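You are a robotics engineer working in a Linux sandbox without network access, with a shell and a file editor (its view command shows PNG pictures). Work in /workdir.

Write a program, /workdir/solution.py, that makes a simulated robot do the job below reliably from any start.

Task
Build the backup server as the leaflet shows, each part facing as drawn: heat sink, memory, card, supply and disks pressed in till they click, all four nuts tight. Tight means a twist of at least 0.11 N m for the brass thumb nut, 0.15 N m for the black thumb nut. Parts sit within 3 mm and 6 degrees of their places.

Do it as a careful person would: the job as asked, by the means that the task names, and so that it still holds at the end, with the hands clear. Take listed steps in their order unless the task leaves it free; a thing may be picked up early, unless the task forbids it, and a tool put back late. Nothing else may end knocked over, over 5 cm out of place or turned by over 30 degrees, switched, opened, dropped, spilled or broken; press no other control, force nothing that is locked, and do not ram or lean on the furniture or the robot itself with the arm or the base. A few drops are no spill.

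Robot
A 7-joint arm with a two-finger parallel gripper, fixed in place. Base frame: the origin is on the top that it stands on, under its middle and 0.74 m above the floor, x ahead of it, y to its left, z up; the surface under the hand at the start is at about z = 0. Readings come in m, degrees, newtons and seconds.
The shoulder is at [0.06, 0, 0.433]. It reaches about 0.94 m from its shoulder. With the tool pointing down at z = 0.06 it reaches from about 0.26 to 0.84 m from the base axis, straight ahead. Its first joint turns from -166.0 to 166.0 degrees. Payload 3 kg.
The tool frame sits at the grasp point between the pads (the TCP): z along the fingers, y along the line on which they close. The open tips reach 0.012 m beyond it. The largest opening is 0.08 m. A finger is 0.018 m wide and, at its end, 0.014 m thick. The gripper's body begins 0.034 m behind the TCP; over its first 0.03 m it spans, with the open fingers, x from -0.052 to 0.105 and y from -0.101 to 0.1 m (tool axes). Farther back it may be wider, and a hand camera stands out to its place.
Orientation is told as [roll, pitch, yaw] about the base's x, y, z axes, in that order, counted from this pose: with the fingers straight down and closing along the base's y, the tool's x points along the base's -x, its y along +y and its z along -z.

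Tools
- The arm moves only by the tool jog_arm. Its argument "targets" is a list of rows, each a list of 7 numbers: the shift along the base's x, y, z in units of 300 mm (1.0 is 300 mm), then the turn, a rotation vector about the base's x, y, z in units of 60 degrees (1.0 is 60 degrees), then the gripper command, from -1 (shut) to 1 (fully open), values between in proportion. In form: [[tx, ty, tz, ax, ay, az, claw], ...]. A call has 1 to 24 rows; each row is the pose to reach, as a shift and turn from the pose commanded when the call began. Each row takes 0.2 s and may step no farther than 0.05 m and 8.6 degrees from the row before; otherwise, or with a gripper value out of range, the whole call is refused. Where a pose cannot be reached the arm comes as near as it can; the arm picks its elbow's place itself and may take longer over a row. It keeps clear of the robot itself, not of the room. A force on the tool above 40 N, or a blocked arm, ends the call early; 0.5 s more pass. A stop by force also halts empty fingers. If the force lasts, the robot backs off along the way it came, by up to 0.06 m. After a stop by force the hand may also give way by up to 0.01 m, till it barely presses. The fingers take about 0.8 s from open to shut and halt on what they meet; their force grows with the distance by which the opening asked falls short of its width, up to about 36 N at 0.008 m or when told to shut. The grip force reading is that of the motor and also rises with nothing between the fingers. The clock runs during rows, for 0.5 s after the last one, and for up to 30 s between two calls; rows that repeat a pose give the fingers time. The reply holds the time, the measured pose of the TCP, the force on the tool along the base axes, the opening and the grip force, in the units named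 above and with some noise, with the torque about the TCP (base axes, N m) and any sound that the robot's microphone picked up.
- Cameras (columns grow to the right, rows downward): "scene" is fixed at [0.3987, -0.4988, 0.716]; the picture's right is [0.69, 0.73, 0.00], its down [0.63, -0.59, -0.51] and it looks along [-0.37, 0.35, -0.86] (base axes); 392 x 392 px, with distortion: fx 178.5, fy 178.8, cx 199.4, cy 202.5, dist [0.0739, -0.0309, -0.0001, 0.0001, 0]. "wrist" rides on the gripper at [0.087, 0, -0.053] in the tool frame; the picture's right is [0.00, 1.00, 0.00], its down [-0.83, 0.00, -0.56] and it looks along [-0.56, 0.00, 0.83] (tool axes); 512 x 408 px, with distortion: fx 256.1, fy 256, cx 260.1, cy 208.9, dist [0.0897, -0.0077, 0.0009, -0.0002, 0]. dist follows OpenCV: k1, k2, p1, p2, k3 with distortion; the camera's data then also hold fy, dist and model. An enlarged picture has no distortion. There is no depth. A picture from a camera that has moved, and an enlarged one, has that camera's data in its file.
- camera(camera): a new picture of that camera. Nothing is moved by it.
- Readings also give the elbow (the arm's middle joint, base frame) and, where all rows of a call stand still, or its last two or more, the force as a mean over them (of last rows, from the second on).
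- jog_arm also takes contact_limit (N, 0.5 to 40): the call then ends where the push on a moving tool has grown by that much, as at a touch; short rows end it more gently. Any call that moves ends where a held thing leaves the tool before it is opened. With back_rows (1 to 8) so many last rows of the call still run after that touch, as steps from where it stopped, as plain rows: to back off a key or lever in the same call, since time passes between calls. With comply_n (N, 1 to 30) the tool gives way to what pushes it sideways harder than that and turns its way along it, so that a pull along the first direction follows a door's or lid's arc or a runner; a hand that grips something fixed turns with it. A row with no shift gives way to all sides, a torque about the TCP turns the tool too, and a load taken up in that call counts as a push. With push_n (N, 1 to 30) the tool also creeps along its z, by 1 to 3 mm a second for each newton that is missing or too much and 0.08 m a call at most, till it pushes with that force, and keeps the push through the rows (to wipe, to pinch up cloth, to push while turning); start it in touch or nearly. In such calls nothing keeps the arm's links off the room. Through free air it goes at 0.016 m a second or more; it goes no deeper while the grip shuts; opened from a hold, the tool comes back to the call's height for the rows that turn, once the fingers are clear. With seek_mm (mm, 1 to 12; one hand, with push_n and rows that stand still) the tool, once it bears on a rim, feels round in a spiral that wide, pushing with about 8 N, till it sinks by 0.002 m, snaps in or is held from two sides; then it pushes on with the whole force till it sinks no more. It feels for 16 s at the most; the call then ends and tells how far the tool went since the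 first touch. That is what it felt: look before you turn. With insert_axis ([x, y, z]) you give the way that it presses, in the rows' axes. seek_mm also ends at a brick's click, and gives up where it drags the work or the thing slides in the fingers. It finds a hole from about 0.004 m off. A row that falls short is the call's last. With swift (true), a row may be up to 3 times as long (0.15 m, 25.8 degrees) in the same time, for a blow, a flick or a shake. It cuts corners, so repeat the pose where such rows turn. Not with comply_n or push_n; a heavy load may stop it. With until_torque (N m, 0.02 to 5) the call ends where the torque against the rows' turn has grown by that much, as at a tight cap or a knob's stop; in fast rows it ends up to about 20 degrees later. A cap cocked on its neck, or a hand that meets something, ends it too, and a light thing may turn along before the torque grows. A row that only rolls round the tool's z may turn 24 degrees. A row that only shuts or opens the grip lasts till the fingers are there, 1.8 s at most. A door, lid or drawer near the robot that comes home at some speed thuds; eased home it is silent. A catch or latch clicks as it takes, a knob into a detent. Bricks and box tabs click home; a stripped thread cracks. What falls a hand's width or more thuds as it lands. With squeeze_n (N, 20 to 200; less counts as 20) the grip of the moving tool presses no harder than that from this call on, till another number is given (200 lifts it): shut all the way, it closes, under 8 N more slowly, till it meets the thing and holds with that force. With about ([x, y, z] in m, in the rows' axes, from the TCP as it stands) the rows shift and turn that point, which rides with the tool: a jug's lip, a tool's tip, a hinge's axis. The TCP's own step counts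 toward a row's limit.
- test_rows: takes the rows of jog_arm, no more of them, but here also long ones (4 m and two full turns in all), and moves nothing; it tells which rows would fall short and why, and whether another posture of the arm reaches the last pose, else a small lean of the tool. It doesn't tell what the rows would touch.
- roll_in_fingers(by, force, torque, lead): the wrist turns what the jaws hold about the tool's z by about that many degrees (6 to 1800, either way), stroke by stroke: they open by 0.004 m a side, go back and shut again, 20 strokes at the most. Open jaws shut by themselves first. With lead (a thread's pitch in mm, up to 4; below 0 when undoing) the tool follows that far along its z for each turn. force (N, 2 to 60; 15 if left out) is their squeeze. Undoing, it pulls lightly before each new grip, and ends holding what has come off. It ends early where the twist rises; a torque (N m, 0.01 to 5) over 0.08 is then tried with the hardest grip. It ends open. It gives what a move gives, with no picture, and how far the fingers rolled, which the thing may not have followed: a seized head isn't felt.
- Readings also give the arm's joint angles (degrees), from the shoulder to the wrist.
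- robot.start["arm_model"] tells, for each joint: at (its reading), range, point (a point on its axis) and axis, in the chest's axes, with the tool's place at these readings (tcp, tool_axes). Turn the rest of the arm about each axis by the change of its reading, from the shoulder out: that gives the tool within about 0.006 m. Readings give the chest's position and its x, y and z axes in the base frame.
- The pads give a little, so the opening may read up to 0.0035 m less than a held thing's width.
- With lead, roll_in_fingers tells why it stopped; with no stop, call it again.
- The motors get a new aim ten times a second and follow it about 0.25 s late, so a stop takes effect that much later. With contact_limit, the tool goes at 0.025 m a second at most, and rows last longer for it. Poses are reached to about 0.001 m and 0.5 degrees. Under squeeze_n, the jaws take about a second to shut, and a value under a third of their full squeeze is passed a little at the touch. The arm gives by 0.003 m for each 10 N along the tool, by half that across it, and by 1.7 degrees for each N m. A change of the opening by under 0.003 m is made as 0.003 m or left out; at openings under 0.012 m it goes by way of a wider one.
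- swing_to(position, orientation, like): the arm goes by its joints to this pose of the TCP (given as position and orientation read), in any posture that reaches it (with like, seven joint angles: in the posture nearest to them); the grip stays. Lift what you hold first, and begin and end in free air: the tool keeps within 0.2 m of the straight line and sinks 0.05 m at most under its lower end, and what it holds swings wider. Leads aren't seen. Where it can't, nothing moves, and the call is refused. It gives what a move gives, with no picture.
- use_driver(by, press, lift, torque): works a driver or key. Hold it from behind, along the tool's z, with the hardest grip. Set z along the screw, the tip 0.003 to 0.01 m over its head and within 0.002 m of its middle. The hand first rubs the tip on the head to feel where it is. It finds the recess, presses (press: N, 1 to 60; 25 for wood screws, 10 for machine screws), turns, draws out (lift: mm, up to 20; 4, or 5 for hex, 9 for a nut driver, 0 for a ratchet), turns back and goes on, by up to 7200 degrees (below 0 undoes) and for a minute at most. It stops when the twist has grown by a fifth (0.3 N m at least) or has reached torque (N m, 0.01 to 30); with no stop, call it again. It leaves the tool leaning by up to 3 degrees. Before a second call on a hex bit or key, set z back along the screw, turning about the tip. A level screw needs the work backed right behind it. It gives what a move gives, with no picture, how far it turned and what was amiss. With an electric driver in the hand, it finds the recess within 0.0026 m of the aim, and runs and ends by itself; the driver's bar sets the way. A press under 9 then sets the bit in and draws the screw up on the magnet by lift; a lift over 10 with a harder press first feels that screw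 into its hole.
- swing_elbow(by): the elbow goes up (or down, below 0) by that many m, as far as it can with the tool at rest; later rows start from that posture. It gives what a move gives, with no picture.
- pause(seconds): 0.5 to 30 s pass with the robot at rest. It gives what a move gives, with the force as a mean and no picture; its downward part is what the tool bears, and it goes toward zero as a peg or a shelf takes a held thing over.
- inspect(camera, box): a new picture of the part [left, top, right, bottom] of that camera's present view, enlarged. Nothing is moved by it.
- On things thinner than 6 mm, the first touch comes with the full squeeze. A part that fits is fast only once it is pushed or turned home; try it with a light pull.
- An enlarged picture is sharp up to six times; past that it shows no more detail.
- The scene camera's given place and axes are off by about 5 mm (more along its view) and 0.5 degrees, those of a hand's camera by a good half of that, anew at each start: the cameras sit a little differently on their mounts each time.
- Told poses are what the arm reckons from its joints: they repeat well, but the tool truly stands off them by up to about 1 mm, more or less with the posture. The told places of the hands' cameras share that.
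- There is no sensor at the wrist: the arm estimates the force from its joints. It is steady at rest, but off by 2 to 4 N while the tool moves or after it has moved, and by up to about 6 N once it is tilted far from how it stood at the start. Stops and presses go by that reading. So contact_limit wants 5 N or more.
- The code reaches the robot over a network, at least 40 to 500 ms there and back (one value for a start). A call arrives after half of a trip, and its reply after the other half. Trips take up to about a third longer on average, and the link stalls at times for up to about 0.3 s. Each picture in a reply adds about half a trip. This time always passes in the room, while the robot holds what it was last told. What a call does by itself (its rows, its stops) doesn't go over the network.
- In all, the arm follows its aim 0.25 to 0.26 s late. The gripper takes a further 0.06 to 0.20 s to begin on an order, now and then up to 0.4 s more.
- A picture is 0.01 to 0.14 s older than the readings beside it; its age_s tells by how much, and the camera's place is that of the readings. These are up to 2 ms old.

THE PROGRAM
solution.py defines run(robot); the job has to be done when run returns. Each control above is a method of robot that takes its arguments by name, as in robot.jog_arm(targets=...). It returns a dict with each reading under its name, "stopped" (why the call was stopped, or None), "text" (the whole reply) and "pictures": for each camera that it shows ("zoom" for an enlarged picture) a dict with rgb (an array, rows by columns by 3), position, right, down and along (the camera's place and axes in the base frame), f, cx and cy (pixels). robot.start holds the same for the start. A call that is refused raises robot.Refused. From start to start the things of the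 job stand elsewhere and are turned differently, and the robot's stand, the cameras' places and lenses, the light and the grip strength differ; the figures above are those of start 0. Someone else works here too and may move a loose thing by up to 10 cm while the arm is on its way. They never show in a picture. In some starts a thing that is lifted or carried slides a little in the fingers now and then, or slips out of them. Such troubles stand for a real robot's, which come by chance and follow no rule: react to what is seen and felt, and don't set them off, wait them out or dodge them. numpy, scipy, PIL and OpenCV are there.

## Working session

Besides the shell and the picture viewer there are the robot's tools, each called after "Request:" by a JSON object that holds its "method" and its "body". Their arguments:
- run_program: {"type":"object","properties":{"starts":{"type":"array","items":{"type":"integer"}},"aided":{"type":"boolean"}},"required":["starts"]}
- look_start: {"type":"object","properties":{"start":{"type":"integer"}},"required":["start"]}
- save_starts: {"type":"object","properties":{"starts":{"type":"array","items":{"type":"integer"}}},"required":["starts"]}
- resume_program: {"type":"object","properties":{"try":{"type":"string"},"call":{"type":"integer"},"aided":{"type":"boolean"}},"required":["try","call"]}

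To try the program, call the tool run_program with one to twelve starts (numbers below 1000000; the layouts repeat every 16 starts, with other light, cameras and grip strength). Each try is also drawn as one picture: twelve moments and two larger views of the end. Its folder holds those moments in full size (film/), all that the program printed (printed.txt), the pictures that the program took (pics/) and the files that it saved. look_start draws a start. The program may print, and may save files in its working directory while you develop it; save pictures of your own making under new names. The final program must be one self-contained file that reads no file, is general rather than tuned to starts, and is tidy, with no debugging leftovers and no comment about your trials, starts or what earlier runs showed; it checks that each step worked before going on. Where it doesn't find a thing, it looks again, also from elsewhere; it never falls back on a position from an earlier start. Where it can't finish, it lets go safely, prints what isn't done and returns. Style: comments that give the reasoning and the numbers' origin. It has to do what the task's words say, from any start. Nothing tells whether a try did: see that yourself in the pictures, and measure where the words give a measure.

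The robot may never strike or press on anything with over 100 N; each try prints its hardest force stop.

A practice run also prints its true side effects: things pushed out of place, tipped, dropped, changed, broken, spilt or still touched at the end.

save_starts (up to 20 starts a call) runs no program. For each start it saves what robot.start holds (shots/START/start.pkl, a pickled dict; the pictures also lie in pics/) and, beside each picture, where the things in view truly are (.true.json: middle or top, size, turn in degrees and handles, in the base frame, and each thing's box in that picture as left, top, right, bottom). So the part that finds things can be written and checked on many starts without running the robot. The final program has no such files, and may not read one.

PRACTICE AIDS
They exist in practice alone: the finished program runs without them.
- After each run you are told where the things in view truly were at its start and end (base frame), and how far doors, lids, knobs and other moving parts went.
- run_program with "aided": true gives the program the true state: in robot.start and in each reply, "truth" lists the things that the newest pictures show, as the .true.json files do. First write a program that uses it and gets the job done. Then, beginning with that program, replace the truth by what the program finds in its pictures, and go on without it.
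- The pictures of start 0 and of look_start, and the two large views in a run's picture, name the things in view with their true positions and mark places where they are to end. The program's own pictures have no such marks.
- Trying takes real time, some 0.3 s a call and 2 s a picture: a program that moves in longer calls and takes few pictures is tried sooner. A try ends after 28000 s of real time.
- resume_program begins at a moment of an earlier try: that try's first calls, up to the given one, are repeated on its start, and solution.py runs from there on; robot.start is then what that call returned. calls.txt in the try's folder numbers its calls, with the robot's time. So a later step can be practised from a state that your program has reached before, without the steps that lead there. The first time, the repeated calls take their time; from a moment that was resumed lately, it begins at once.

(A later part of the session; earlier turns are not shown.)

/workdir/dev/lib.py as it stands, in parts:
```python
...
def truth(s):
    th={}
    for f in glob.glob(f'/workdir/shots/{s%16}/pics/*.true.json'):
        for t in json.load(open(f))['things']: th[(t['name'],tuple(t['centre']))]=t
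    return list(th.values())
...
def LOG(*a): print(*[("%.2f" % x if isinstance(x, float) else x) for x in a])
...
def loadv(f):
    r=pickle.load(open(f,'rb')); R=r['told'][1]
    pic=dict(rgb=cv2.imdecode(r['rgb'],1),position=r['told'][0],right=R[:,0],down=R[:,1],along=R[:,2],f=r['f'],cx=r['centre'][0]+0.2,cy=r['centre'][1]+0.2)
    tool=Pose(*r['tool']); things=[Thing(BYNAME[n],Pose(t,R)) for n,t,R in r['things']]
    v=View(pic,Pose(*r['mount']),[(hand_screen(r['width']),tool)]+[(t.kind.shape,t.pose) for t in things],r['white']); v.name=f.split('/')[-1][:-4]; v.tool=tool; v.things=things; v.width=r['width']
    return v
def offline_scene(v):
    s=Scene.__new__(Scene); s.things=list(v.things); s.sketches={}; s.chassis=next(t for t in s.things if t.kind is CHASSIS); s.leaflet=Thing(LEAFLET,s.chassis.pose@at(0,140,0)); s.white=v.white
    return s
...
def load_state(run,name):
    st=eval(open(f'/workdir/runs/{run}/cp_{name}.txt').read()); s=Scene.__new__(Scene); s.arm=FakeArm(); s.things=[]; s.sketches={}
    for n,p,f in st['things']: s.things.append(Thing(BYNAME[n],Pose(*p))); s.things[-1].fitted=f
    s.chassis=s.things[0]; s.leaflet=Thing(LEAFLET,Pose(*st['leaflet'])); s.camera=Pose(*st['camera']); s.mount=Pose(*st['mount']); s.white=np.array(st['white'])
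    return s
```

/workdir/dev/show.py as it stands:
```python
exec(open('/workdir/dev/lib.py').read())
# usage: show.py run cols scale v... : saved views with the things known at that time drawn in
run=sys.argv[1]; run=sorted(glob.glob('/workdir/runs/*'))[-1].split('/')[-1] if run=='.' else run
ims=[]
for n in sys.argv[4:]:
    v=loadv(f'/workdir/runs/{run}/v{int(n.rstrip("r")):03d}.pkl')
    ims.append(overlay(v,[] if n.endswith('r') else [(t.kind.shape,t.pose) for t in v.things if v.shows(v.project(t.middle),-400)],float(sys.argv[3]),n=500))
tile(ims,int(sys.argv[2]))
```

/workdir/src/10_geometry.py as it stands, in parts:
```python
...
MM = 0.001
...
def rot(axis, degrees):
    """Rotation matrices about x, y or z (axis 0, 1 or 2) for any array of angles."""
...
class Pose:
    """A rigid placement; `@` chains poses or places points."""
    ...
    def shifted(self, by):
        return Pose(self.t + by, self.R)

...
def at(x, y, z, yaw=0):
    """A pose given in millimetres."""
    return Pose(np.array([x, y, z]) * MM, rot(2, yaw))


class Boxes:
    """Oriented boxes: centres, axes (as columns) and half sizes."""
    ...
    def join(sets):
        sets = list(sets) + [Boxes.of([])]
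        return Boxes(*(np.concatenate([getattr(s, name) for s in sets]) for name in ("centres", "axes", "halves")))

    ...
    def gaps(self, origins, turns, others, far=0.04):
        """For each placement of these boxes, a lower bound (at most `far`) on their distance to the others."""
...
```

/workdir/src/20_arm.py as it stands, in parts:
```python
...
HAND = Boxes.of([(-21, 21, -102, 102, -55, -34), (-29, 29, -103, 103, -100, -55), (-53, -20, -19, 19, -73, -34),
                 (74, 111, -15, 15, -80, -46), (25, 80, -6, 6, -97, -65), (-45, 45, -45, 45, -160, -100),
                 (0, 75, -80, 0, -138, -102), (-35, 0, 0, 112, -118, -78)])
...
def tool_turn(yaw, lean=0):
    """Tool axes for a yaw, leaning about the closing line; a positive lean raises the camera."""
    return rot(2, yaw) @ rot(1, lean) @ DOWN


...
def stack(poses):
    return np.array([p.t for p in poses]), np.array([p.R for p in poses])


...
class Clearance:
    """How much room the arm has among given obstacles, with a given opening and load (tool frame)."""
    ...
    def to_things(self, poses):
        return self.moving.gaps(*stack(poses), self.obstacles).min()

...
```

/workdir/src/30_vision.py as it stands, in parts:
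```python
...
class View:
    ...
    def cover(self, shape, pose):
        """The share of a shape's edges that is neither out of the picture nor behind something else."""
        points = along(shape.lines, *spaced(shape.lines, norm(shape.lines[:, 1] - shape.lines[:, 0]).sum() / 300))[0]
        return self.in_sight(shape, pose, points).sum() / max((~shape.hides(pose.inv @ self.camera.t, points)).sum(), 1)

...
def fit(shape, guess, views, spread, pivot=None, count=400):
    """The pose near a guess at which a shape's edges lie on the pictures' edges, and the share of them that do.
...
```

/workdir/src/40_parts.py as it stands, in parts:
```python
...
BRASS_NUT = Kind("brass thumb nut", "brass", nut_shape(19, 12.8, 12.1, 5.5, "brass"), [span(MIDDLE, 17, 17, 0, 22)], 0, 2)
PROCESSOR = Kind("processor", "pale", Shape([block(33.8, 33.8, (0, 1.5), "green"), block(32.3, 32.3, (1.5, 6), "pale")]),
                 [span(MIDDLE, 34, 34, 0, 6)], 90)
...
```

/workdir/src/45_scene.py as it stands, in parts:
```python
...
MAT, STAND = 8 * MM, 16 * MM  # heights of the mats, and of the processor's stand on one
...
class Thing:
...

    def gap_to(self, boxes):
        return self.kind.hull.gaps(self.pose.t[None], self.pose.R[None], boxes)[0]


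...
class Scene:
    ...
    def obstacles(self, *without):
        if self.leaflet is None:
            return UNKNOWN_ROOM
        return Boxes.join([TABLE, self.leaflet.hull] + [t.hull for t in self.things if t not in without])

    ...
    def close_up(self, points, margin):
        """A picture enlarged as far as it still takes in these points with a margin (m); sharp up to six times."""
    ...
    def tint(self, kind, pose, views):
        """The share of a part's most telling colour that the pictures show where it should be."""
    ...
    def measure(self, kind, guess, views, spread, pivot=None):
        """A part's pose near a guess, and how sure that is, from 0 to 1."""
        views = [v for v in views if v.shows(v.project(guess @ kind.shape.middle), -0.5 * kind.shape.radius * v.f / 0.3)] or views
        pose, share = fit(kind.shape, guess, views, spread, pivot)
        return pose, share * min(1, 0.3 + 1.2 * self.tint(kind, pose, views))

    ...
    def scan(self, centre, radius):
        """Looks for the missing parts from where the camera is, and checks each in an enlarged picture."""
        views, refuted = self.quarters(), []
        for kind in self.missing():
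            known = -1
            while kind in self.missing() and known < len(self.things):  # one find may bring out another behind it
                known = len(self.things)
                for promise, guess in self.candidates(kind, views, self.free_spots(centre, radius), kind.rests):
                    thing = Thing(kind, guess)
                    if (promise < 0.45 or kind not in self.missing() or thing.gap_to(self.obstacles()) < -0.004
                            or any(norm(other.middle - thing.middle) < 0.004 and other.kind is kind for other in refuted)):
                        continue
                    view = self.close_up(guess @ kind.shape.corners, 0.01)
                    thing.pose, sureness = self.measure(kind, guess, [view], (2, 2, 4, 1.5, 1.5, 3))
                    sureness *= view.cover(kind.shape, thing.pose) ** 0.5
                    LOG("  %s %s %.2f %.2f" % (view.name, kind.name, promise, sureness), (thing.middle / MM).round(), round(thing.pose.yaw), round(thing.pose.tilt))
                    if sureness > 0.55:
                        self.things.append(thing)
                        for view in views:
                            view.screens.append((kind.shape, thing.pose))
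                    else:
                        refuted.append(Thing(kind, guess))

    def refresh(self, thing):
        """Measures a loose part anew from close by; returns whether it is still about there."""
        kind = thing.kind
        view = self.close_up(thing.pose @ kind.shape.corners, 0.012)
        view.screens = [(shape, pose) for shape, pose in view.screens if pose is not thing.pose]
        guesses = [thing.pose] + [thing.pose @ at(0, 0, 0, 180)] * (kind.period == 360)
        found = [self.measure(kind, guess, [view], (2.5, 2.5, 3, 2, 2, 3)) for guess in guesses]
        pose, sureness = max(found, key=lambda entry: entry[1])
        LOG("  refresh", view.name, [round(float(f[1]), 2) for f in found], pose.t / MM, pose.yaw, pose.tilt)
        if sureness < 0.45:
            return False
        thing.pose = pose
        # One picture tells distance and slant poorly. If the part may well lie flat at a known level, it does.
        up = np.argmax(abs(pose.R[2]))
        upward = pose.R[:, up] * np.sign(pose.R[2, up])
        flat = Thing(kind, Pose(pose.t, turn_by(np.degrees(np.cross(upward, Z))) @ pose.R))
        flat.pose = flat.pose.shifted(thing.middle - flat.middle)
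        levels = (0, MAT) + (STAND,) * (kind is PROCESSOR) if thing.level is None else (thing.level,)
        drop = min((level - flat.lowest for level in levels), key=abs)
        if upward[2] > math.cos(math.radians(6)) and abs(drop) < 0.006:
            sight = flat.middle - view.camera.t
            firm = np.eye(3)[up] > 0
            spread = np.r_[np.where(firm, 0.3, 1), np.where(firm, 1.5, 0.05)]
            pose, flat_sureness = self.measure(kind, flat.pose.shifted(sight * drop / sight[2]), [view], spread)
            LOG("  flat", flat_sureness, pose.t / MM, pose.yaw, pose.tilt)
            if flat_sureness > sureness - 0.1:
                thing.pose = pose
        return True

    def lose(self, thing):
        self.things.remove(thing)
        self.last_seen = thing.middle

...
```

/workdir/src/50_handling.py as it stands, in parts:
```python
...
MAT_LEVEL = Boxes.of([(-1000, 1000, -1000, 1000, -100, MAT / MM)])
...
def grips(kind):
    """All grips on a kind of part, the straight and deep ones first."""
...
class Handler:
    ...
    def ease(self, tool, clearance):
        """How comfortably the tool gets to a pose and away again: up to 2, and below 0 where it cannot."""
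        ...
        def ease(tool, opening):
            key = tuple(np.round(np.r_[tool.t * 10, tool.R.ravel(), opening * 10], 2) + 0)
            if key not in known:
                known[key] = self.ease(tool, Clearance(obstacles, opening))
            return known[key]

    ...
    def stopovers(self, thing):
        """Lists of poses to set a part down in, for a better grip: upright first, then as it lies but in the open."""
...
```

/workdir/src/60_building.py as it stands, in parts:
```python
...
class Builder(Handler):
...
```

View /tmp/m.png

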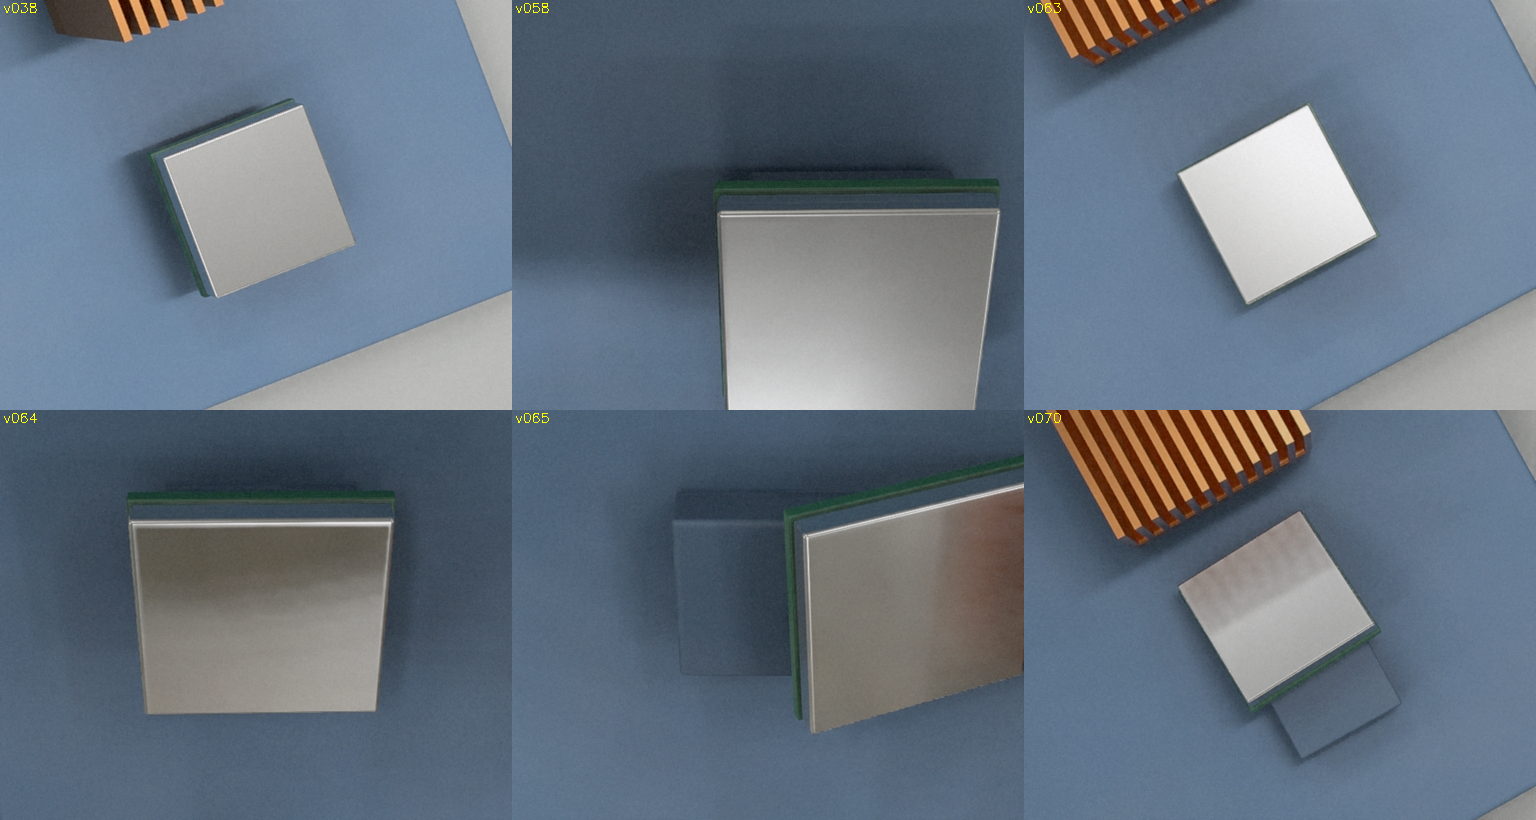

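```bash
cd /workdir && python3 - <<'EOF'
import re
p='src/45_scene.py'; s=open(p).read()
a=s.index("    def refresh(self, thing):"); b=s.index("    def lose(self, thing):")
s=s[:a]+'''    def examine(self, thing, view):
        """Corrects a loose part's pose from a close picture; returns how sure that is."""
        kind, found = thing.kind, []
        levels = (0, MAT) + (STAND,) * (kind is PROCESSOR) if thing.level is None else (thing.level,)
        for guess in [thing.pose] + [thing.pose @ at(0, 0, 0, 180)] * (kind.period == 360):
            free, sureness = self.measure(kind, guess, [view], (2.5, 2.5, 3, 2, 2, 3))
            found.append((sureness - 0.1, sureness, free))
            # One picture tells distance and slant poorly. If the part may well lie flat at a known level, it does.
            for start, level in itertools.product((guess, free), levels):
                flat, upright = Thing(kind, start).flattened()
                sight = flat.middle - view.camera.t
                spread = np.r_[np.where(upright, 0.2, 2), np.where(upright, 2.5, 0.05)]
                pose, sureness = self.measure(kind, flat.pose.shifted(sight * (level - flat.lowest) / sight[2]), [view], spread)
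                found.append((sureness, sureness, pose))
        _, sureness, pose = max(found, key=lambda entry: entry[0])
        LOG("  examine", view.name, kind.name, [round(float(f[1]), 2) for f in found], pose.t / MM, round(pose.yaw), round(pose.tilt, 1))
        if sureness > 0.45:
            thing.pose = pose
        return sureness

    def refresh(self, thing):
        """Measures a loose part anew from close by; returns whether it is still about there."""
        view = self.close_up(thing.pose @ thing.kind.shape.corners, 0.012)
        view.screens = [(shape, pose) for shape, pose in view.screens if pose is not thing.pose]
        return self.examine(thing, view) > 0.45

'''+s[b:]
s=s.replace('''    def gap_to(self, boxes):''','''    def flattened(self):
        """The same part turned about its middle till it lies level, and which of its axes is then upright."""
        up = np.argmax(abs(self.pose.R[2]))
        upward = self.pose.R[:, up] * np.sign(self.pose.R[2, up])
        turn = Rotation.align_vectors([Z], [upward])[0].as_matrix() @ self.pose.R
        return Thing(self.kind, Pose(self.middle - turn @ self.kind.shape.middle, turn)), np.arange(3) == up

    def gap_to(self, boxes):''')
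s=s.replace('''                    thing.pose, sureness = self.measure(kind, guess, [view], (2, 2, 4, 1.5, 1.5, 3))
                    sureness *= view.cover(kind.shape, thing.pose) ** 0.5
''','''                    sureness = self.examine(thing, view) * view.cover(kind.shape, thing.pose) ** 0.5
''')
open(p,'w').write(s)
EOF
cat > /tmp/t.py <<'EOF'
exec(open('/workdir/dev/lib.py').read())
for n,guess in ((38,(188,372,2,1)),(58,(196.5,368.4,16,1.5)),(63,(195,369,17,1)),(64,(195,369,17,1)),(70,(198,350,11,4))):
    v=loadv(f'/workdir/runs/026_start3/v{n:03d}.pkl'); s=offline_scene(v); v.screens=[x for x in v.screens if x[0] is not PROCESSOR.shape]
    t=Thing(PROCESSOR,at(*guess)); t0=time.time(); s.examine(t,v); print(time.time()-t0, s.tint(PROCESSOR,t.pose,[v]), fit(PROCESSOR.shape,t.pose,[v],(2,2,3,2,2,2))[0].t/MM)
EOF
OPENBLAS_NUM_THREADS=1 python3 /tmp/t.py; cut -c1-200 runs/026_start9/log.txt | grep -v settle | head -70
```

```text
  examine v038 processor [0.69, 0.56, 0.54, 0.64, 0.56, 0.54, 0.64] [195.166 368.411  15.958] 1 0.00
0.9808146953582764 0.9708313077297034 [196.183 367.991  17.811]
  examine v058 processor [0.7, 0.5, 0.51, 0.69, 0.5, 0.51, 0.69] [197.55  368.285  16.055] 1 0.00
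0.8631277084350586 0.9626486660237865 [197.544 368.204  16.099]
  examine v063 processor [0.81, 0.36, 0.61, 0.7, 0.36, 0.61, 0.7] [195.314 368.61   17.038] 1 3.40
0.7527740001678467 0.9654710664753706 [195.298 368.611  17.069]
  examine v064 processor [0.68, 0.42, 0.42, 0.66, 0.42, 0.42, 0.65] [196.486 368.435  16.344] 2 0.00
0.8786442279815674 0.7249068222330255 [195.347 368.176  14.996]
  examine v070 processor [0.62, 0.58, 0.58, 0.54, 0.58, 0.57, 0.54] [198.049 349.148   0.137] 4 0.00
0.7970931529998779 0.9609437270843297 [196.887 349.16    1.366]
chassis [np.float64(0.62), np.float64(0.35), np.float64(0.11)]
mount [-3.78  0.37 -1.28] [-0.25 -0.09 -0.19] chassis [264.74 -53.45   0.  ] -88.21 leaflet [ -9.16 150.13   0.54] -1.45 [np.float64(0.64), np.float64(0.64), np.float64(0.46), np.float64(0.24), np.flo
swing [  -9.  -21.   -5.  171.   -4.   30. -140.] [171.94711906665464, -188.05288093334536, 171.94711906665464, -188.05288093334536, 171.94711906665464, -188.05288093334536]
  v010 power supply 0.70 0.82 [ 137. -298.   30.] -90 1
  v011 clamp bar 0.69 0.66 [ 276. -467.   14.] 90 0
  v012 orange disk 0.78 0.73 [ 295. -274.   69.] -90 1
  v013 orange disk 0.76 0.72 [ 342. -379.   69.] -90 1
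  v014 blue disk 0.81 0.72 [ 295. -379.   69.] -90 1
  v015 blue disk 0.77 0.75 [ 387. -379.   70.] -90 1
  v016 blue disk 0.75 0.69 [ 341. -274.   69.] -90 1
  v017 blue disk 0.70 0.64 [ 387. -273.   69.] 91 0
  v018 fan 0.90 0.91 [ 236. -390.   35.] 43 0
  v019 fan 0.82 0.88 [ 225. -310.   35.] 90 0
  v020 black thumb nut 0.83 0.55 [  98. -429.   18.] 0 1
  v021 black thumb nut 0.54 0.23 [  94. -432.   14.] 64 82
  v022 black thumb nut 0.53 0.14 [  96. -429.   11.] 42 111
  v023 black thumb nut 0.49 0.21 [ 105. -430.   13.] 0 4
  v032 mainboard 0.75 0.76 [315. 334.  20.] -90 0
  v033 heat sink 0.80 0.69 [160. 294.  24.] 89 2
  v034 card 0.73 0.71 [245. 194.  30.] -90 2
  v035 memory module 0.70 0.67 [360. 195.  24.] 90 4
  v036 memory module 0.60 0.51 [362. 207.  25.] 90 4
  v037 memory module 0.55 0.75 [311. 198.  21.] 90 0
  v038 processor 0.77 0.71 [159. 364.  18.] 0 0
  v039 brass thumb nut 0.79 0.61 [157. 229.  22.] 0 0
  v040 black thumb nut 0.49 0.16 [ 93. 213.  12.] -96 97
  v045 brass thumb nut 0.68 0.69 [ 53. 321.   8.] 76 93
  v054 black thumb nut 0.69 0.48 [428. 181.  11.] 95 92
  v055 black thumb nut 0.67 0.47 [432. 181.  10.] 96 92
  v056 black thumb nut 0.67 0.48 [423. 180.  20.] 96 92
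  v057 black thumb nut 0.59 0.35 [422. 180.  11.] 88 88
  v066 black thumb nut 0.48 0.29 [109. -81.   3.] 0 3
  v075 black thumb nut 0.83 0.77 [  96. -429.   19.] 1 1
  v076 black thumb nut 0.66 0.44 [  38. -775.   15.] -25 90
  v077 black thumb nut 0.52 0.34 [  41. -767.   23.] 165 89
  v078 black thumb nut 0.47 0.26 [  40. -412.   14.] 0 3
  v079 black thumb nut 0.65 0.42 [  37. -780.   17.] -8 90
  v080 black thumb nut 0.51 0.24 [  40. -770.   23.] -36 90
  v089 black thumb nut 0.60 0.52 [101. 274.  12.] -8 104
  v090 black thumb nut 0.57 0.50 [ 91. 270.  17.] -1 76
  v091 black thumb nut 0.46 0.18 [ 97. 287.  12.] -21 95
  v092 black thumb nut 0.45 0.24 [ 95. 268.  12.] -18 101
== checkpoint s 147 cpu 21.75
choose mainboard 5.21 cost 0.20 width 22.00 16
  refresh v097 [0.67, 0.23] [315.92 334.29   8.64] -89.66 0.32
  flat 0.65 [315.84 334.23   8.52] -89.73 0.02
pick mainboard off plan [ 0.86  0.02 -0.23] [0.09 0.2  0.08]
  gripped 21.30 [0.15 0.2  0.49]
  load v098 0.69 0.69 [-0.41 -0.1   0.18] [ 0.22 -0.14  0.07]
  base v099 0.22 [1.25 0.04 0.38] [ 0.03 -0.09 -0.08]
  lowered [ 0.59 -0.32 -0.1 ] [ 1.  -1.6 -0.7]
  seated v100 0.67 [0.64 0.94 0.11] [-0.19  0.01 -0.02]
  base v101 0.22 [ 0.19 -0.52 -0.19] [-0.16 -0.03  0.05]
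== checkpoint 0 174 cpu 22.98
choose brass thumb nut 2.84 cost 2.72 width 17.50 1152
  refresh v102 [0.7] [ 57.12 331.52   8.92] 33.70 90.37
  flat 0.70 [ 57.08 331.45   8.76] 76.02 90.02
pick brass thumb nut off plan [1.73 0.18 1.23] [-2.51  0.64  0.41]
  gripped 16.70 [-0.36  0.44 -0.25]
  load v103 0.74 0.75 [-0.54 -0.21 -0.41] [-0.44  0.25 -0.13]
  lowered [-0.12  0.13  0.55] [ 2.  -1.1  0.4]
TROUBLE 194 no grip suits the brass thumb nut
```

```bash
cd /workdir && export OPENBLAS_NUM_THREADS=1 && python3 dev/show.py 026_start9 4 0.75 6r 7r 8r 9r 20r 75r 78r 54r 89r 76r 45r 102r; python3 - <<'EOF'
exec(open('/workdir/dev/lib.py').read())
for t in truth(9):
    if 'nut' in t['name']: print(t)
EOF
```

```text
{'name': 'brass thumb nut', 'centre': [0.052, 0.321, 0.009], 'size': [0.018, 0.017, 0.022], 'yaw': -16.0, 'tilt': 90, 'foot_top_z': [0.0, 0.017], 'box': [-2, 138, 6, 145]}
```

View /tmp/m.png

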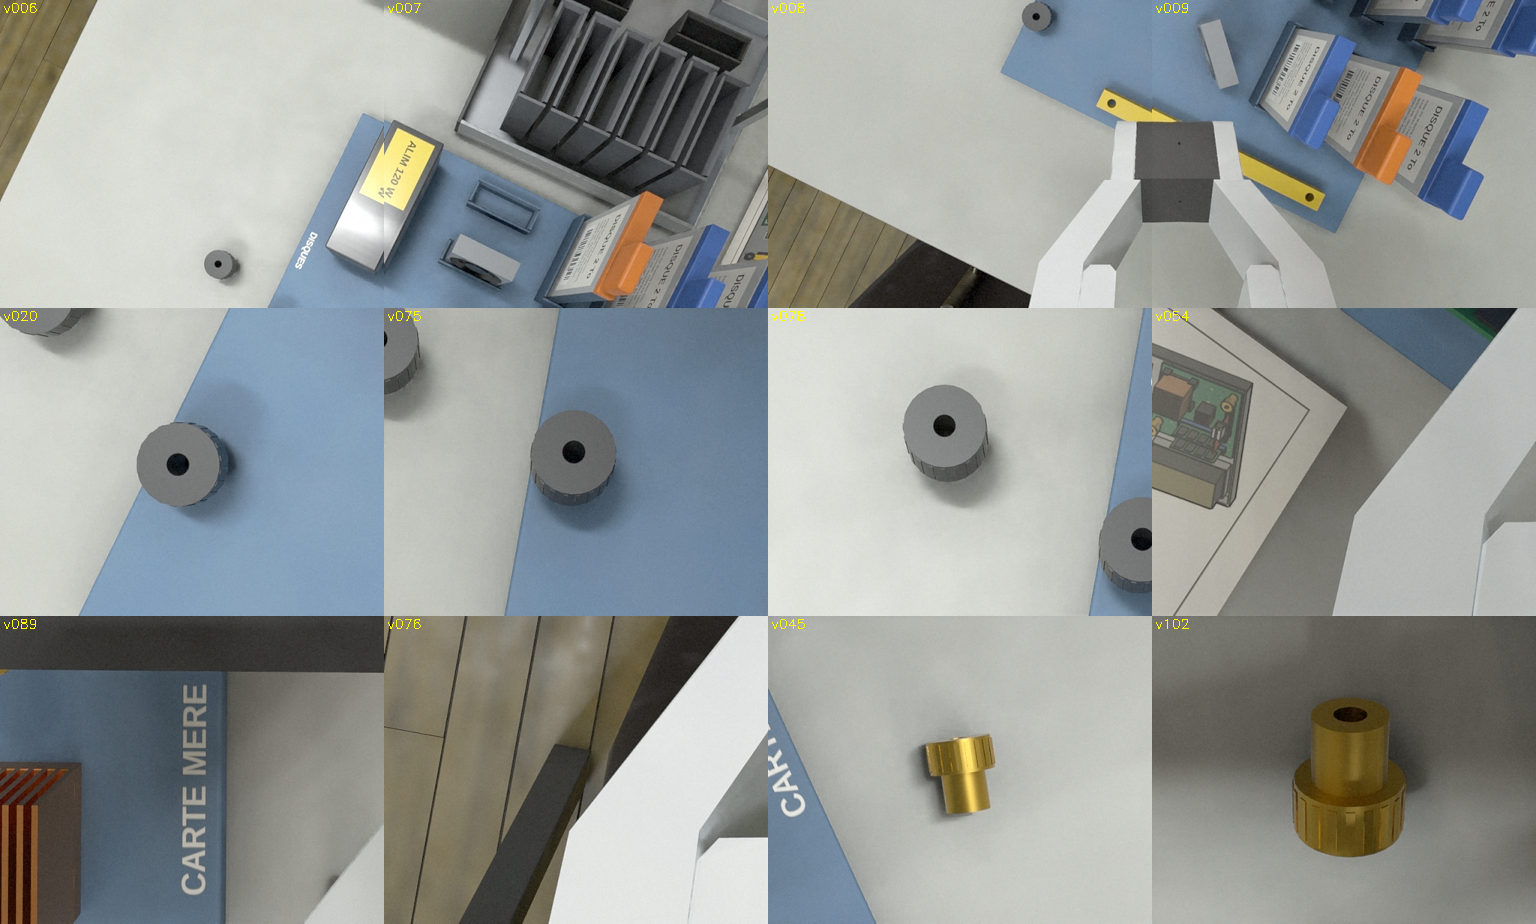

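```bash
cd /workdir && cat > /tmp/t.py <<'EOF'
exec(open('/workdir/dev/lib.py').read())
s=load_state('026_start9','0'); b=Builder(s); b.bench=at(315.8,334.2,8.3,-89.7)
nut=[t for t in s.things if t.kind is BRASS_NUT and t.pose.tilt>45][0]
print(nut.pose.t/MM,nut.pose.tilt,nut.lowest, len(b.grips[BRASS_NUT]))
nut,_=nut.flattened(); nut.pose=nut.pose.shifted(-nut.lowest*Z); s.things=[t for t in s.things if not(t.kind is BRASS_NUT and t.pose.tilt>45)]+[nut]
cl=Clearance(s.obstacles(nut),0.0265)
import collections
ok=[]
for g in b.grips[BRASS_NUT]:
    tool=nut.pose@g.tool
    lean=np.degrees(np.arccos(-g.tool.R[2,2]))
    if tool.R[2,2]<-0.35 and abs(tool.R[2,1])<0.3:
        print(round(lean), 'down %.2f'%tool.R[2,2], 'cam up %.2f'%tool.R[2,0], 'y tilt %.2f'%tool.R[2,1], 'things %.1f'%(cl.to_things([tool])/MM), 'hand %.1f'%(HAND.gaps(*stack([tool]),MAT_LEVEL)[0]/MM), 'ease %.2f'%b.ease(tool,cl), round(g.cost,2))
EOF
OPENBLAS_NUM_THREADS=1 python3 /tmp/t.py | head -70
```

```text
[ 55.566 331.618   8.326] 92.60803268315595 -0.0011760283553972403 1200
22 down -0.37 cam up 0.93 y tilt -0.00 things -25.7 hand -33.7 ease -1.00 1.17
22 down -0.36 cam up 0.90 y tilt 0.26 things -29.4 hand -37.4 ease -1.00 1.17
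22 down -0.36 cam up -0.90 y tilt 0.26 things -76.0 hand -77.2 ease -1.00 1.17
22 down -0.37 cam up -0.93 y tilt 0.00 things -72.1 hand -72.1 ease -1.00 1.17
22 down -0.36 cam up -0.90 y tilt -0.26 things -76.0 hand -77.2 ease -1.00 1.17
22 down -0.36 cam up 0.90 y tilt -0.26 things -29.4 hand -37.4 ease -1.00 1.17
33 down -0.54 cam up 0.84 y tilt -0.00 things -14.2 hand -22.2 ease -1.00 1.35
33 down -0.53 cam up 0.81 y tilt 0.26 things -18.3 hand -26.3 ease -1.00 1.35
33 down -0.53 cam up -0.81 y tilt 0.26 things -57.9 hand -65.9 ease -1.00 1.35
33 down -0.54 cam up -0.84 y tilt 0.00 things -56.3 hand -64.3 ease -1.00 1.35
33 down -0.53 cam up -0.81 y tilt -0.26 things -57.9 hand -65.9 ease -1.00 1.35
33 down -0.53 cam up 0.81 y tilt -0.26 things -18.3 hand -26.3 ease -1.00 1.35
44 down -0.69 cam up 0.72 y tilt -0.00 things -2.1 hand -9.8 ease -1.00 1.53
44 down -0.67 cam up 0.69 y tilt 0.26 things -8.8 hand -14.4 ease -1.00 1.53
44 down -0.67 cam up -0.69 y tilt 0.26 things -37.6 hand -45.6 ease -1.00 1.53
44 down -0.69 cam up -0.72 y tilt 0.00 things -35.2 hand -43.2 ease -1.00 1.53
44 down -0.67 cam up -0.69 y tilt -0.26 things -37.6 hand -45.6 ease -1.00 1.53
44 down -0.67 cam up 0.69 y tilt -0.26 things -8.8 hand -14.4 ease -1.00 1.53
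22 down -0.37 cam up 0.93 y tilt -0.00 things -24.5 hand -32.5 ease -1.00 1.62
22 down -0.36 cam up 0.90 y tilt 0.26 things -28.3 hand -36.3 ease -1.00 1.62
22 down -0.36 cam up -0.90 y tilt 0.26 things -74.9 hand -78.3 ease -1.00 1.62
22 down -0.37 cam up -0.93 y tilt 0.00 things -73.2 hand -73.2 ease -1.00 1.62
22 down -0.36 cam up -0.90 y tilt -0.26 things -74.9 hand -78.3 ease -1.00 1.62
22 down -0.36 cam up 0.90 y tilt -0.26 things -28.3 hand -36.3 ease -1.00 1.62
55 down -0.82 cam up 0.57 y tilt -0.00 things -1.6 hand 2.9 ease -1.00 1.72
55 down -0.79 cam up 0.55 y tilt 0.26 things -8.3 hand -5.9 ease -1.00 1.72
55 down -0.79 cam up -0.55 y tilt 0.26 things -15.7 hand -23.7 ease -1.00 1.72
55 down -0.82 cam up -0.57 y tilt 0.00 things -12.6 hand -20.6 ease -1.00 1.72
55 down -0.79 cam up -0.55 y tilt -0.26 things -15.7 hand -23.7 ease -1.00 1.72
55 down -0.79 cam up 0.55 y tilt -0.26 things -13.0 hand -5.9 ease -1.00 1.72
33 down -0.54 cam up 0.84 y tilt -0.00 things -12.5 hand -20.5 ease -1.00 1.8
33 down -0.53 cam up 0.81 y tilt 0.26 things -16.7 hand -24.7 ease -1.00 1.8
33 down -0.53 cam up -0.81 y tilt 0.26 things -56.4 hand -64.4 ease -1.00 1.8
33 down -0.54 cam up -0.84 y tilt 0.00 things -54.6 hand -62.6 ease -1.00 1.8
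33 down -0.53 cam up -0.81 y tilt -0.26 things -56.4 hand -64.4 ease -1.00 1.8
33 down -0.53 cam up 0.81 y tilt -0.26 things -16.7 hand -24.7 ease -1.00 1.8
66 down -0.91 cam up 0.41 y tilt -0.00 things -0.6 hand 15.5 ease -1.00 1.9
66 down -0.88 cam up 0.39 y tilt 0.26 things -7.4 hand 1.1 ease -1.00 1.9
66 down -0.88 cam up -0.39 y tilt 0.26 things -19.6 hand -1.1 ease -1.00 1.9
66 down -0.91 cam up -0.41 y tilt 0.00 things -0.6 hand 2.9 ease -1.00 1.9
66 down -0.88 cam up -0.39 y tilt -0.26 things -7.4 hand -1.1 ease -1.00 1.9
66 down -0.88 cam up 0.39 y tilt -0.26 things -19.6 hand 1.1 ease -1.00 1.9
44 down -0.69 cam up 0.72 y tilt -0.00 things -0.1 hand -7.8 ease -1.00 1.98
44 down -0.67 cam up 0.69 y tilt 0.26 things -6.8 hand -12.4 ease -1.00 1.98
44 down -0.67 cam up -0.69 y tilt 0.26 things -35.6 hand -43.6 ease -1.00 1.98
44 down -0.69 cam up -0.72 y tilt 0.00 things -33.1 hand -41.1 ease -1.00 1.98
44 down -0.67 cam up -0.69 y tilt -0.26 things -35.6 hand -43.6 ease -1.00 1.98
44 down -0.67 cam up 0.69 y tilt -0.26 things -6.8 hand -12.4 ease -1.00 1.98
77 down -0.97 cam up 0.22 y tilt -0.00 things 0.6 hand 27.6 ease -1.00 2.08
77 down -0.94 cam up 0.22 y tilt 0.26 things -6.2 hand 7.2 ease -1.00 2.08
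77 down -0.94 cam up -0.22 y tilt 0.26 things -20.5 hand 7.2 ease -1.00 2.08
77 down -0.97 cam up -0.22 y tilt 0.00 things 0.6 hand 26.2 ease -1.00 2.08
77 down -0.94 cam up -0.22 y tilt -0.26 things -6.2 hand 7.2 ease -1.00 2.08
77 down -0.94 cam up 0.22 y tilt -0.26 things -20.5 hand 7.2 ease -1.00 2.08
55 down -0.82 cam up 0.57 y tilt -0.00 things 0.9 hand 5.3 ease -1.00 2.17
55 down -0.79 cam up 0.55 y tilt 0.26 things -5.9 hand -3.5 ease -1.00 2.17
55 down -0.79 cam up -0.55 y tilt 0.26 things -13.4 hand -21.4 ease -1.00 2.17
55 down -0.82 cam up -0.57 y tilt 0.00 things -10.1 hand -18.1 ease -1.00 2.17
55 down -0.79 cam up -0.55 y tilt -0.26 things -13.4 hand -21.4 ease -1.00 2.17
55 down -0.79 cam up 0.55 y tilt -0.26 things -11.4 hand -3.5 ease -1.00 2.17
88 down -1.00 cam up 0.03 y tilt -0.00 things 2.2 hand 38.6 ease 1.36 2.27
88 down -0.97 cam up 0.03 y tilt 0.26 things -4.6 hand 12.0 ease -1.00 2.27
88 down -0.97 cam up -0.03 y tilt 0.26 things -19.2 hand 12.0 ease -1.00 2.27
88 down -1.00 cam up -0.03 y tilt 0.00 things 2.2 hand 39.7 ease -1.00 2.27
88 down -0.97 cam up -0.03 y tilt -0.26 things -4.6 hand 12.0 ease -1.00 2.27
88 down -0.97 cam up 0.03 y tilt -0.26 things -19.2 hand 12.0 ease -1.00 2.27
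66 down -0.91 cam up 0.41 y tilt -0.00 things 2.1 hand 18.2 ease -1.00 2.35
66 down -0.88 cam up 0.39 y tilt 0.26 things -4.7 hand 3.8 ease -1.00 2.35
66 down -0.88 cam up -0.39 y tilt 0.26 things -16.7 hand 1.5 ease -1.00 2.35Exception ignored on flushing sys.stdout:
BrokenPipeError: [Errno 32] Broken pipe
```

```bash
cd /workdir && cat > /tmp/t.py <<'EOF'
exec(open('/workdir/dev/lib.py').read())
s=load_state('026_start9','0'); b=Builder(s); b.bench=at(315.8,334.2,8.3,-89.7)
s.things=[t for t in s.things if not(t.kind is BRASS_NUT and t.pose.tilt>45)]
nut=Thing(BRASS_NUT,Pose()); s.things.append(nut)
for yaw in range(0,360,45):
    nut.pose=Pose([.315,.334,.0167],rot(2,yaw)@rot(1,90))
    cl=Clearance(Boxes.join([s.obstacles(nut),MAT_LEVEL]),0.0265)
    out=[]
    for g in b.grips[BRASS_NUT]:
        tool=nut.pose@g.tool
        lean=np.degrees(np.arccos(-g.tool.R[2,2]))
        if tool.R[2,2]<-0.35 and abs(tool.R[2,1])<0.1 and lean<80:
            e=b.ease(tool,cl)
            if e>0: out.append((round(lean),'up' if tool.R[2,0]>0 else 'dn',round(float(e),1)))
    print(yaw,out)
for poses in b.stopovers(nut):
    print(poses[0].t/MM)
    cl=Clearance(Boxes.join([s.obstacles(nut),MAT_LEVEL]),0.0225)
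    for lean in (55,66,-55,-66):
        g=Pose([0,0,.017],tool_turn(0,lean))@Pose(-0.009*Z)
        print(lean,[round(float(b.ease(p@g,cl)),1) for p in poses])
EOF
OPENBLAS_NUM_THREADS=1 python3 /tmp/t.py | head -70
```

```text
0 [(55, 'up', 1.2), (66, 'up', 1.4), (66, 'dn', 1.4), (77, 'up', 1.6), (77, 'dn', 1.6)]
45 [(55, 'up', 1.2), (66, 'up', 1.4), (66, 'dn', 1.4), (77, 'up', 1.6), (77, 'dn', 1.6)]
90 [(55, 'up', 1.2), (66, 'up', 1.4), (66, 'dn', 1.4), (77, 'up', 1.6), (77, 'dn', 1.6)]
135 [(55, 'up', 1.2), (66, 'up', 1.4), (66, 'dn', 1.4), (77, 'up', 1.6), (77, 'dn', 1.6)]
180 [(55, 'up', 1.2), (66, 'up', 1.4), (66, 'dn', 1.2), (77, 'up', 1.6), (77, 'dn', 1.6)]
225 [(55, 'up', 0.4), (66, 'up', 1.4), (66, 'dn', 1.4), (77, 'up', 1.6), (77, 'dn', 1.6)]
270 [(55, 'up', 1.2), (66, 'up', 1.4), (77, 'up', 1.6), (77, 'dn', 1.6)]
315 [(55, 'up', 1.2), (66, 'up', 1.4), (66, 'dn', 1.4), (77, 'up', 1.6), (77, 'dn', 1.6)]
[315.8 334.2   8.3]
55 [-1.0, -1.0, -1.0, -1.0, -1.0, -1.0, -1.0, -1.0, -1.0, -1.0, -1.0, -1.0, -1.0, -1.0, -1.0, -1.0, -1.0, -1.0, -1.0, -1.0, -1.0, -1.0, -1.0, -1.0]
66 [-1.0, -1.0, -1.0, -1.0, -1.0, -1.0, -1.0, -1.0, -1.0, -1.0, -1.0, -1.0, -1.0, -1.0, -1.0, -1.0, -1.0, -1.0, -1.0, -1.0, -1.0, -1.0, -1.0, -1.0]
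-55 [-1.0, -1.0, -1.0, -1.0, -1.0, -1.0, -1.0, -1.0, -1.0, -1.0, -1.0, -1.0, -1.0, -1.0, -1.0, -1.0, -1.0, -1.0, -1.0, -1.0, -1.0, -1.0, -1.0, -1.0]
-66 [-1.0, -1.0, -1.0, -1.0, -1.0, -1.0, -1.0, -1.0, -1.0, -1.0, -1.0, -1.0, -1.0, -1.0, -1.0, -1.0, -1.0, -1.0, -1.0, -1.0, -1.0, -1.0, -1.0, -1.0]
[ 137.021 -298.122   49.857]
55 [-1.0, -1.0, -1.0, -1.0, -1.0, -1.0, -1.0, -1.0, -1.0, 1.3, 1.7, 2.0, 2.0, 2.0, 2.0, 2.0, 1.7, 1.7, 2.0, 1.7, -1.0, -1.0, -1.0, -1.0]
66 [-1.0, -1.0, -1.0, -1.0, -1.0, -1.0, -1.0, -1.0, -1.0, -1.0, -1.0, 2.0, 2.0, 2.0, 2.0, 1.5, -1.0, -1.0, -1.0, -1.0, -1.0, -1.0, -1.0, -1.0]
-55 [-1.0, -1.0, -1.0, -1.0, -1.0, -1.0, -1.0, -1.0, -1.0, -1.0, -1.0, -1.0, -1.0, -1.0, -1.0, -1.0, -1.0, -1.0, -1.0, -1.0, -1.0, -1.0, -1.0, -1.0]
-66 [-1.0, -1.0, -1.0, -1.0, -1.0, -1.0, -1.0, -1.0, -1.0, -1.0, -1.0, -1.0, -1.0, -1.0, -1.0, -1.0, -1.0, -1.0, -1.0, -1.0, -1.0, -1.0, -1.0, -1.0]
[159.839 293.633  40.231]
55 [2.0, 2.0, 2.0, 2.0, 2.0, 2.0, 2.0, 2.0, 2.0, 2.0, 1.2, -1.0, -1.0, -1.0, -1.0, -1.0, -1.0, -1.0, -1.0, -1.0, -1.0, -1.0, -1.0, 1.8]
66 [1.7, 2.0, 2.0, 2.0, 2.0, 2.0, 1.9, 1.9, 1.9, 2.0, 1.6, -1.0, -1.0, -1.0, -1.0, -1.0, -1.0, -1.0, -1.0, -1.0, -1.0, -1.0, -1.0, 2.0]
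-55 [-1.0, -1.0, -1.0, -1.0, -1.0, -1.0, -1.0, -1.0, -1.0, -1.0, -1.0, -1.0, -1.0, -1.0, -1.0, -1.0, -1.0, -1.0, -1.0, -1.0, -1.0, -1.0, -1.0, -1.0]
-66 [-1.0, -1.0, -1.0, -1.0, -1.0, -1.0, -1.0, -1.0, -1.0, -1.0, -1.0, -1.0, -1.0, -1.0, -1.0, -1.0, -1.0, -1.0, -1.0, -1.0, -1.0, -1.0, -1.0, -1.0]
[307.986 342.014  16.8  ]
55 [-1.0, -1.0, -1.0, -1.0, -1.0, -1.0, -1.0, -1.0, -1.0, -1.0, -1.0, -1.0, -1.0, -1.0, -1.0, -1.0, -1.0, -1.0, -1.0, -1.0, -1.0, -1.0, -1.0, -1.0]
66 [-1.0, -1.0, -1.0, -1.0, -1.0, -1.0, -1.0, -1.0, -1.0, -1.0, -1.0, -1.0, -1.0, -1.0, -1.0, -1.0, -1.0, -1.0, -1.0, -1.0, -1.0, -1.0, -1.0, -1.0]
-55 [1.2, 1.2, 1.2, 1.2, 1.2, 1.2, 1.2, 1.2, 1.2, 1.2, 1.2, 1.2, 1.2, 1.2, 1.2, 1.2, 1.2, 1.2, 0.5, 0.5, 1.2, 1.2, 1.2, 1.2]
-66 [1.4, 1.4, 1.4, 1.4, 1.4, 1.4, 1.4, 1.4, 1.4, 1.4, 1.4, 1.4, 1.4, 1.4, 1.4, 1.4, 1.4, 1.4, 1.4, 1.4, 1.4, 1.4, 1.4, 1.4]
```

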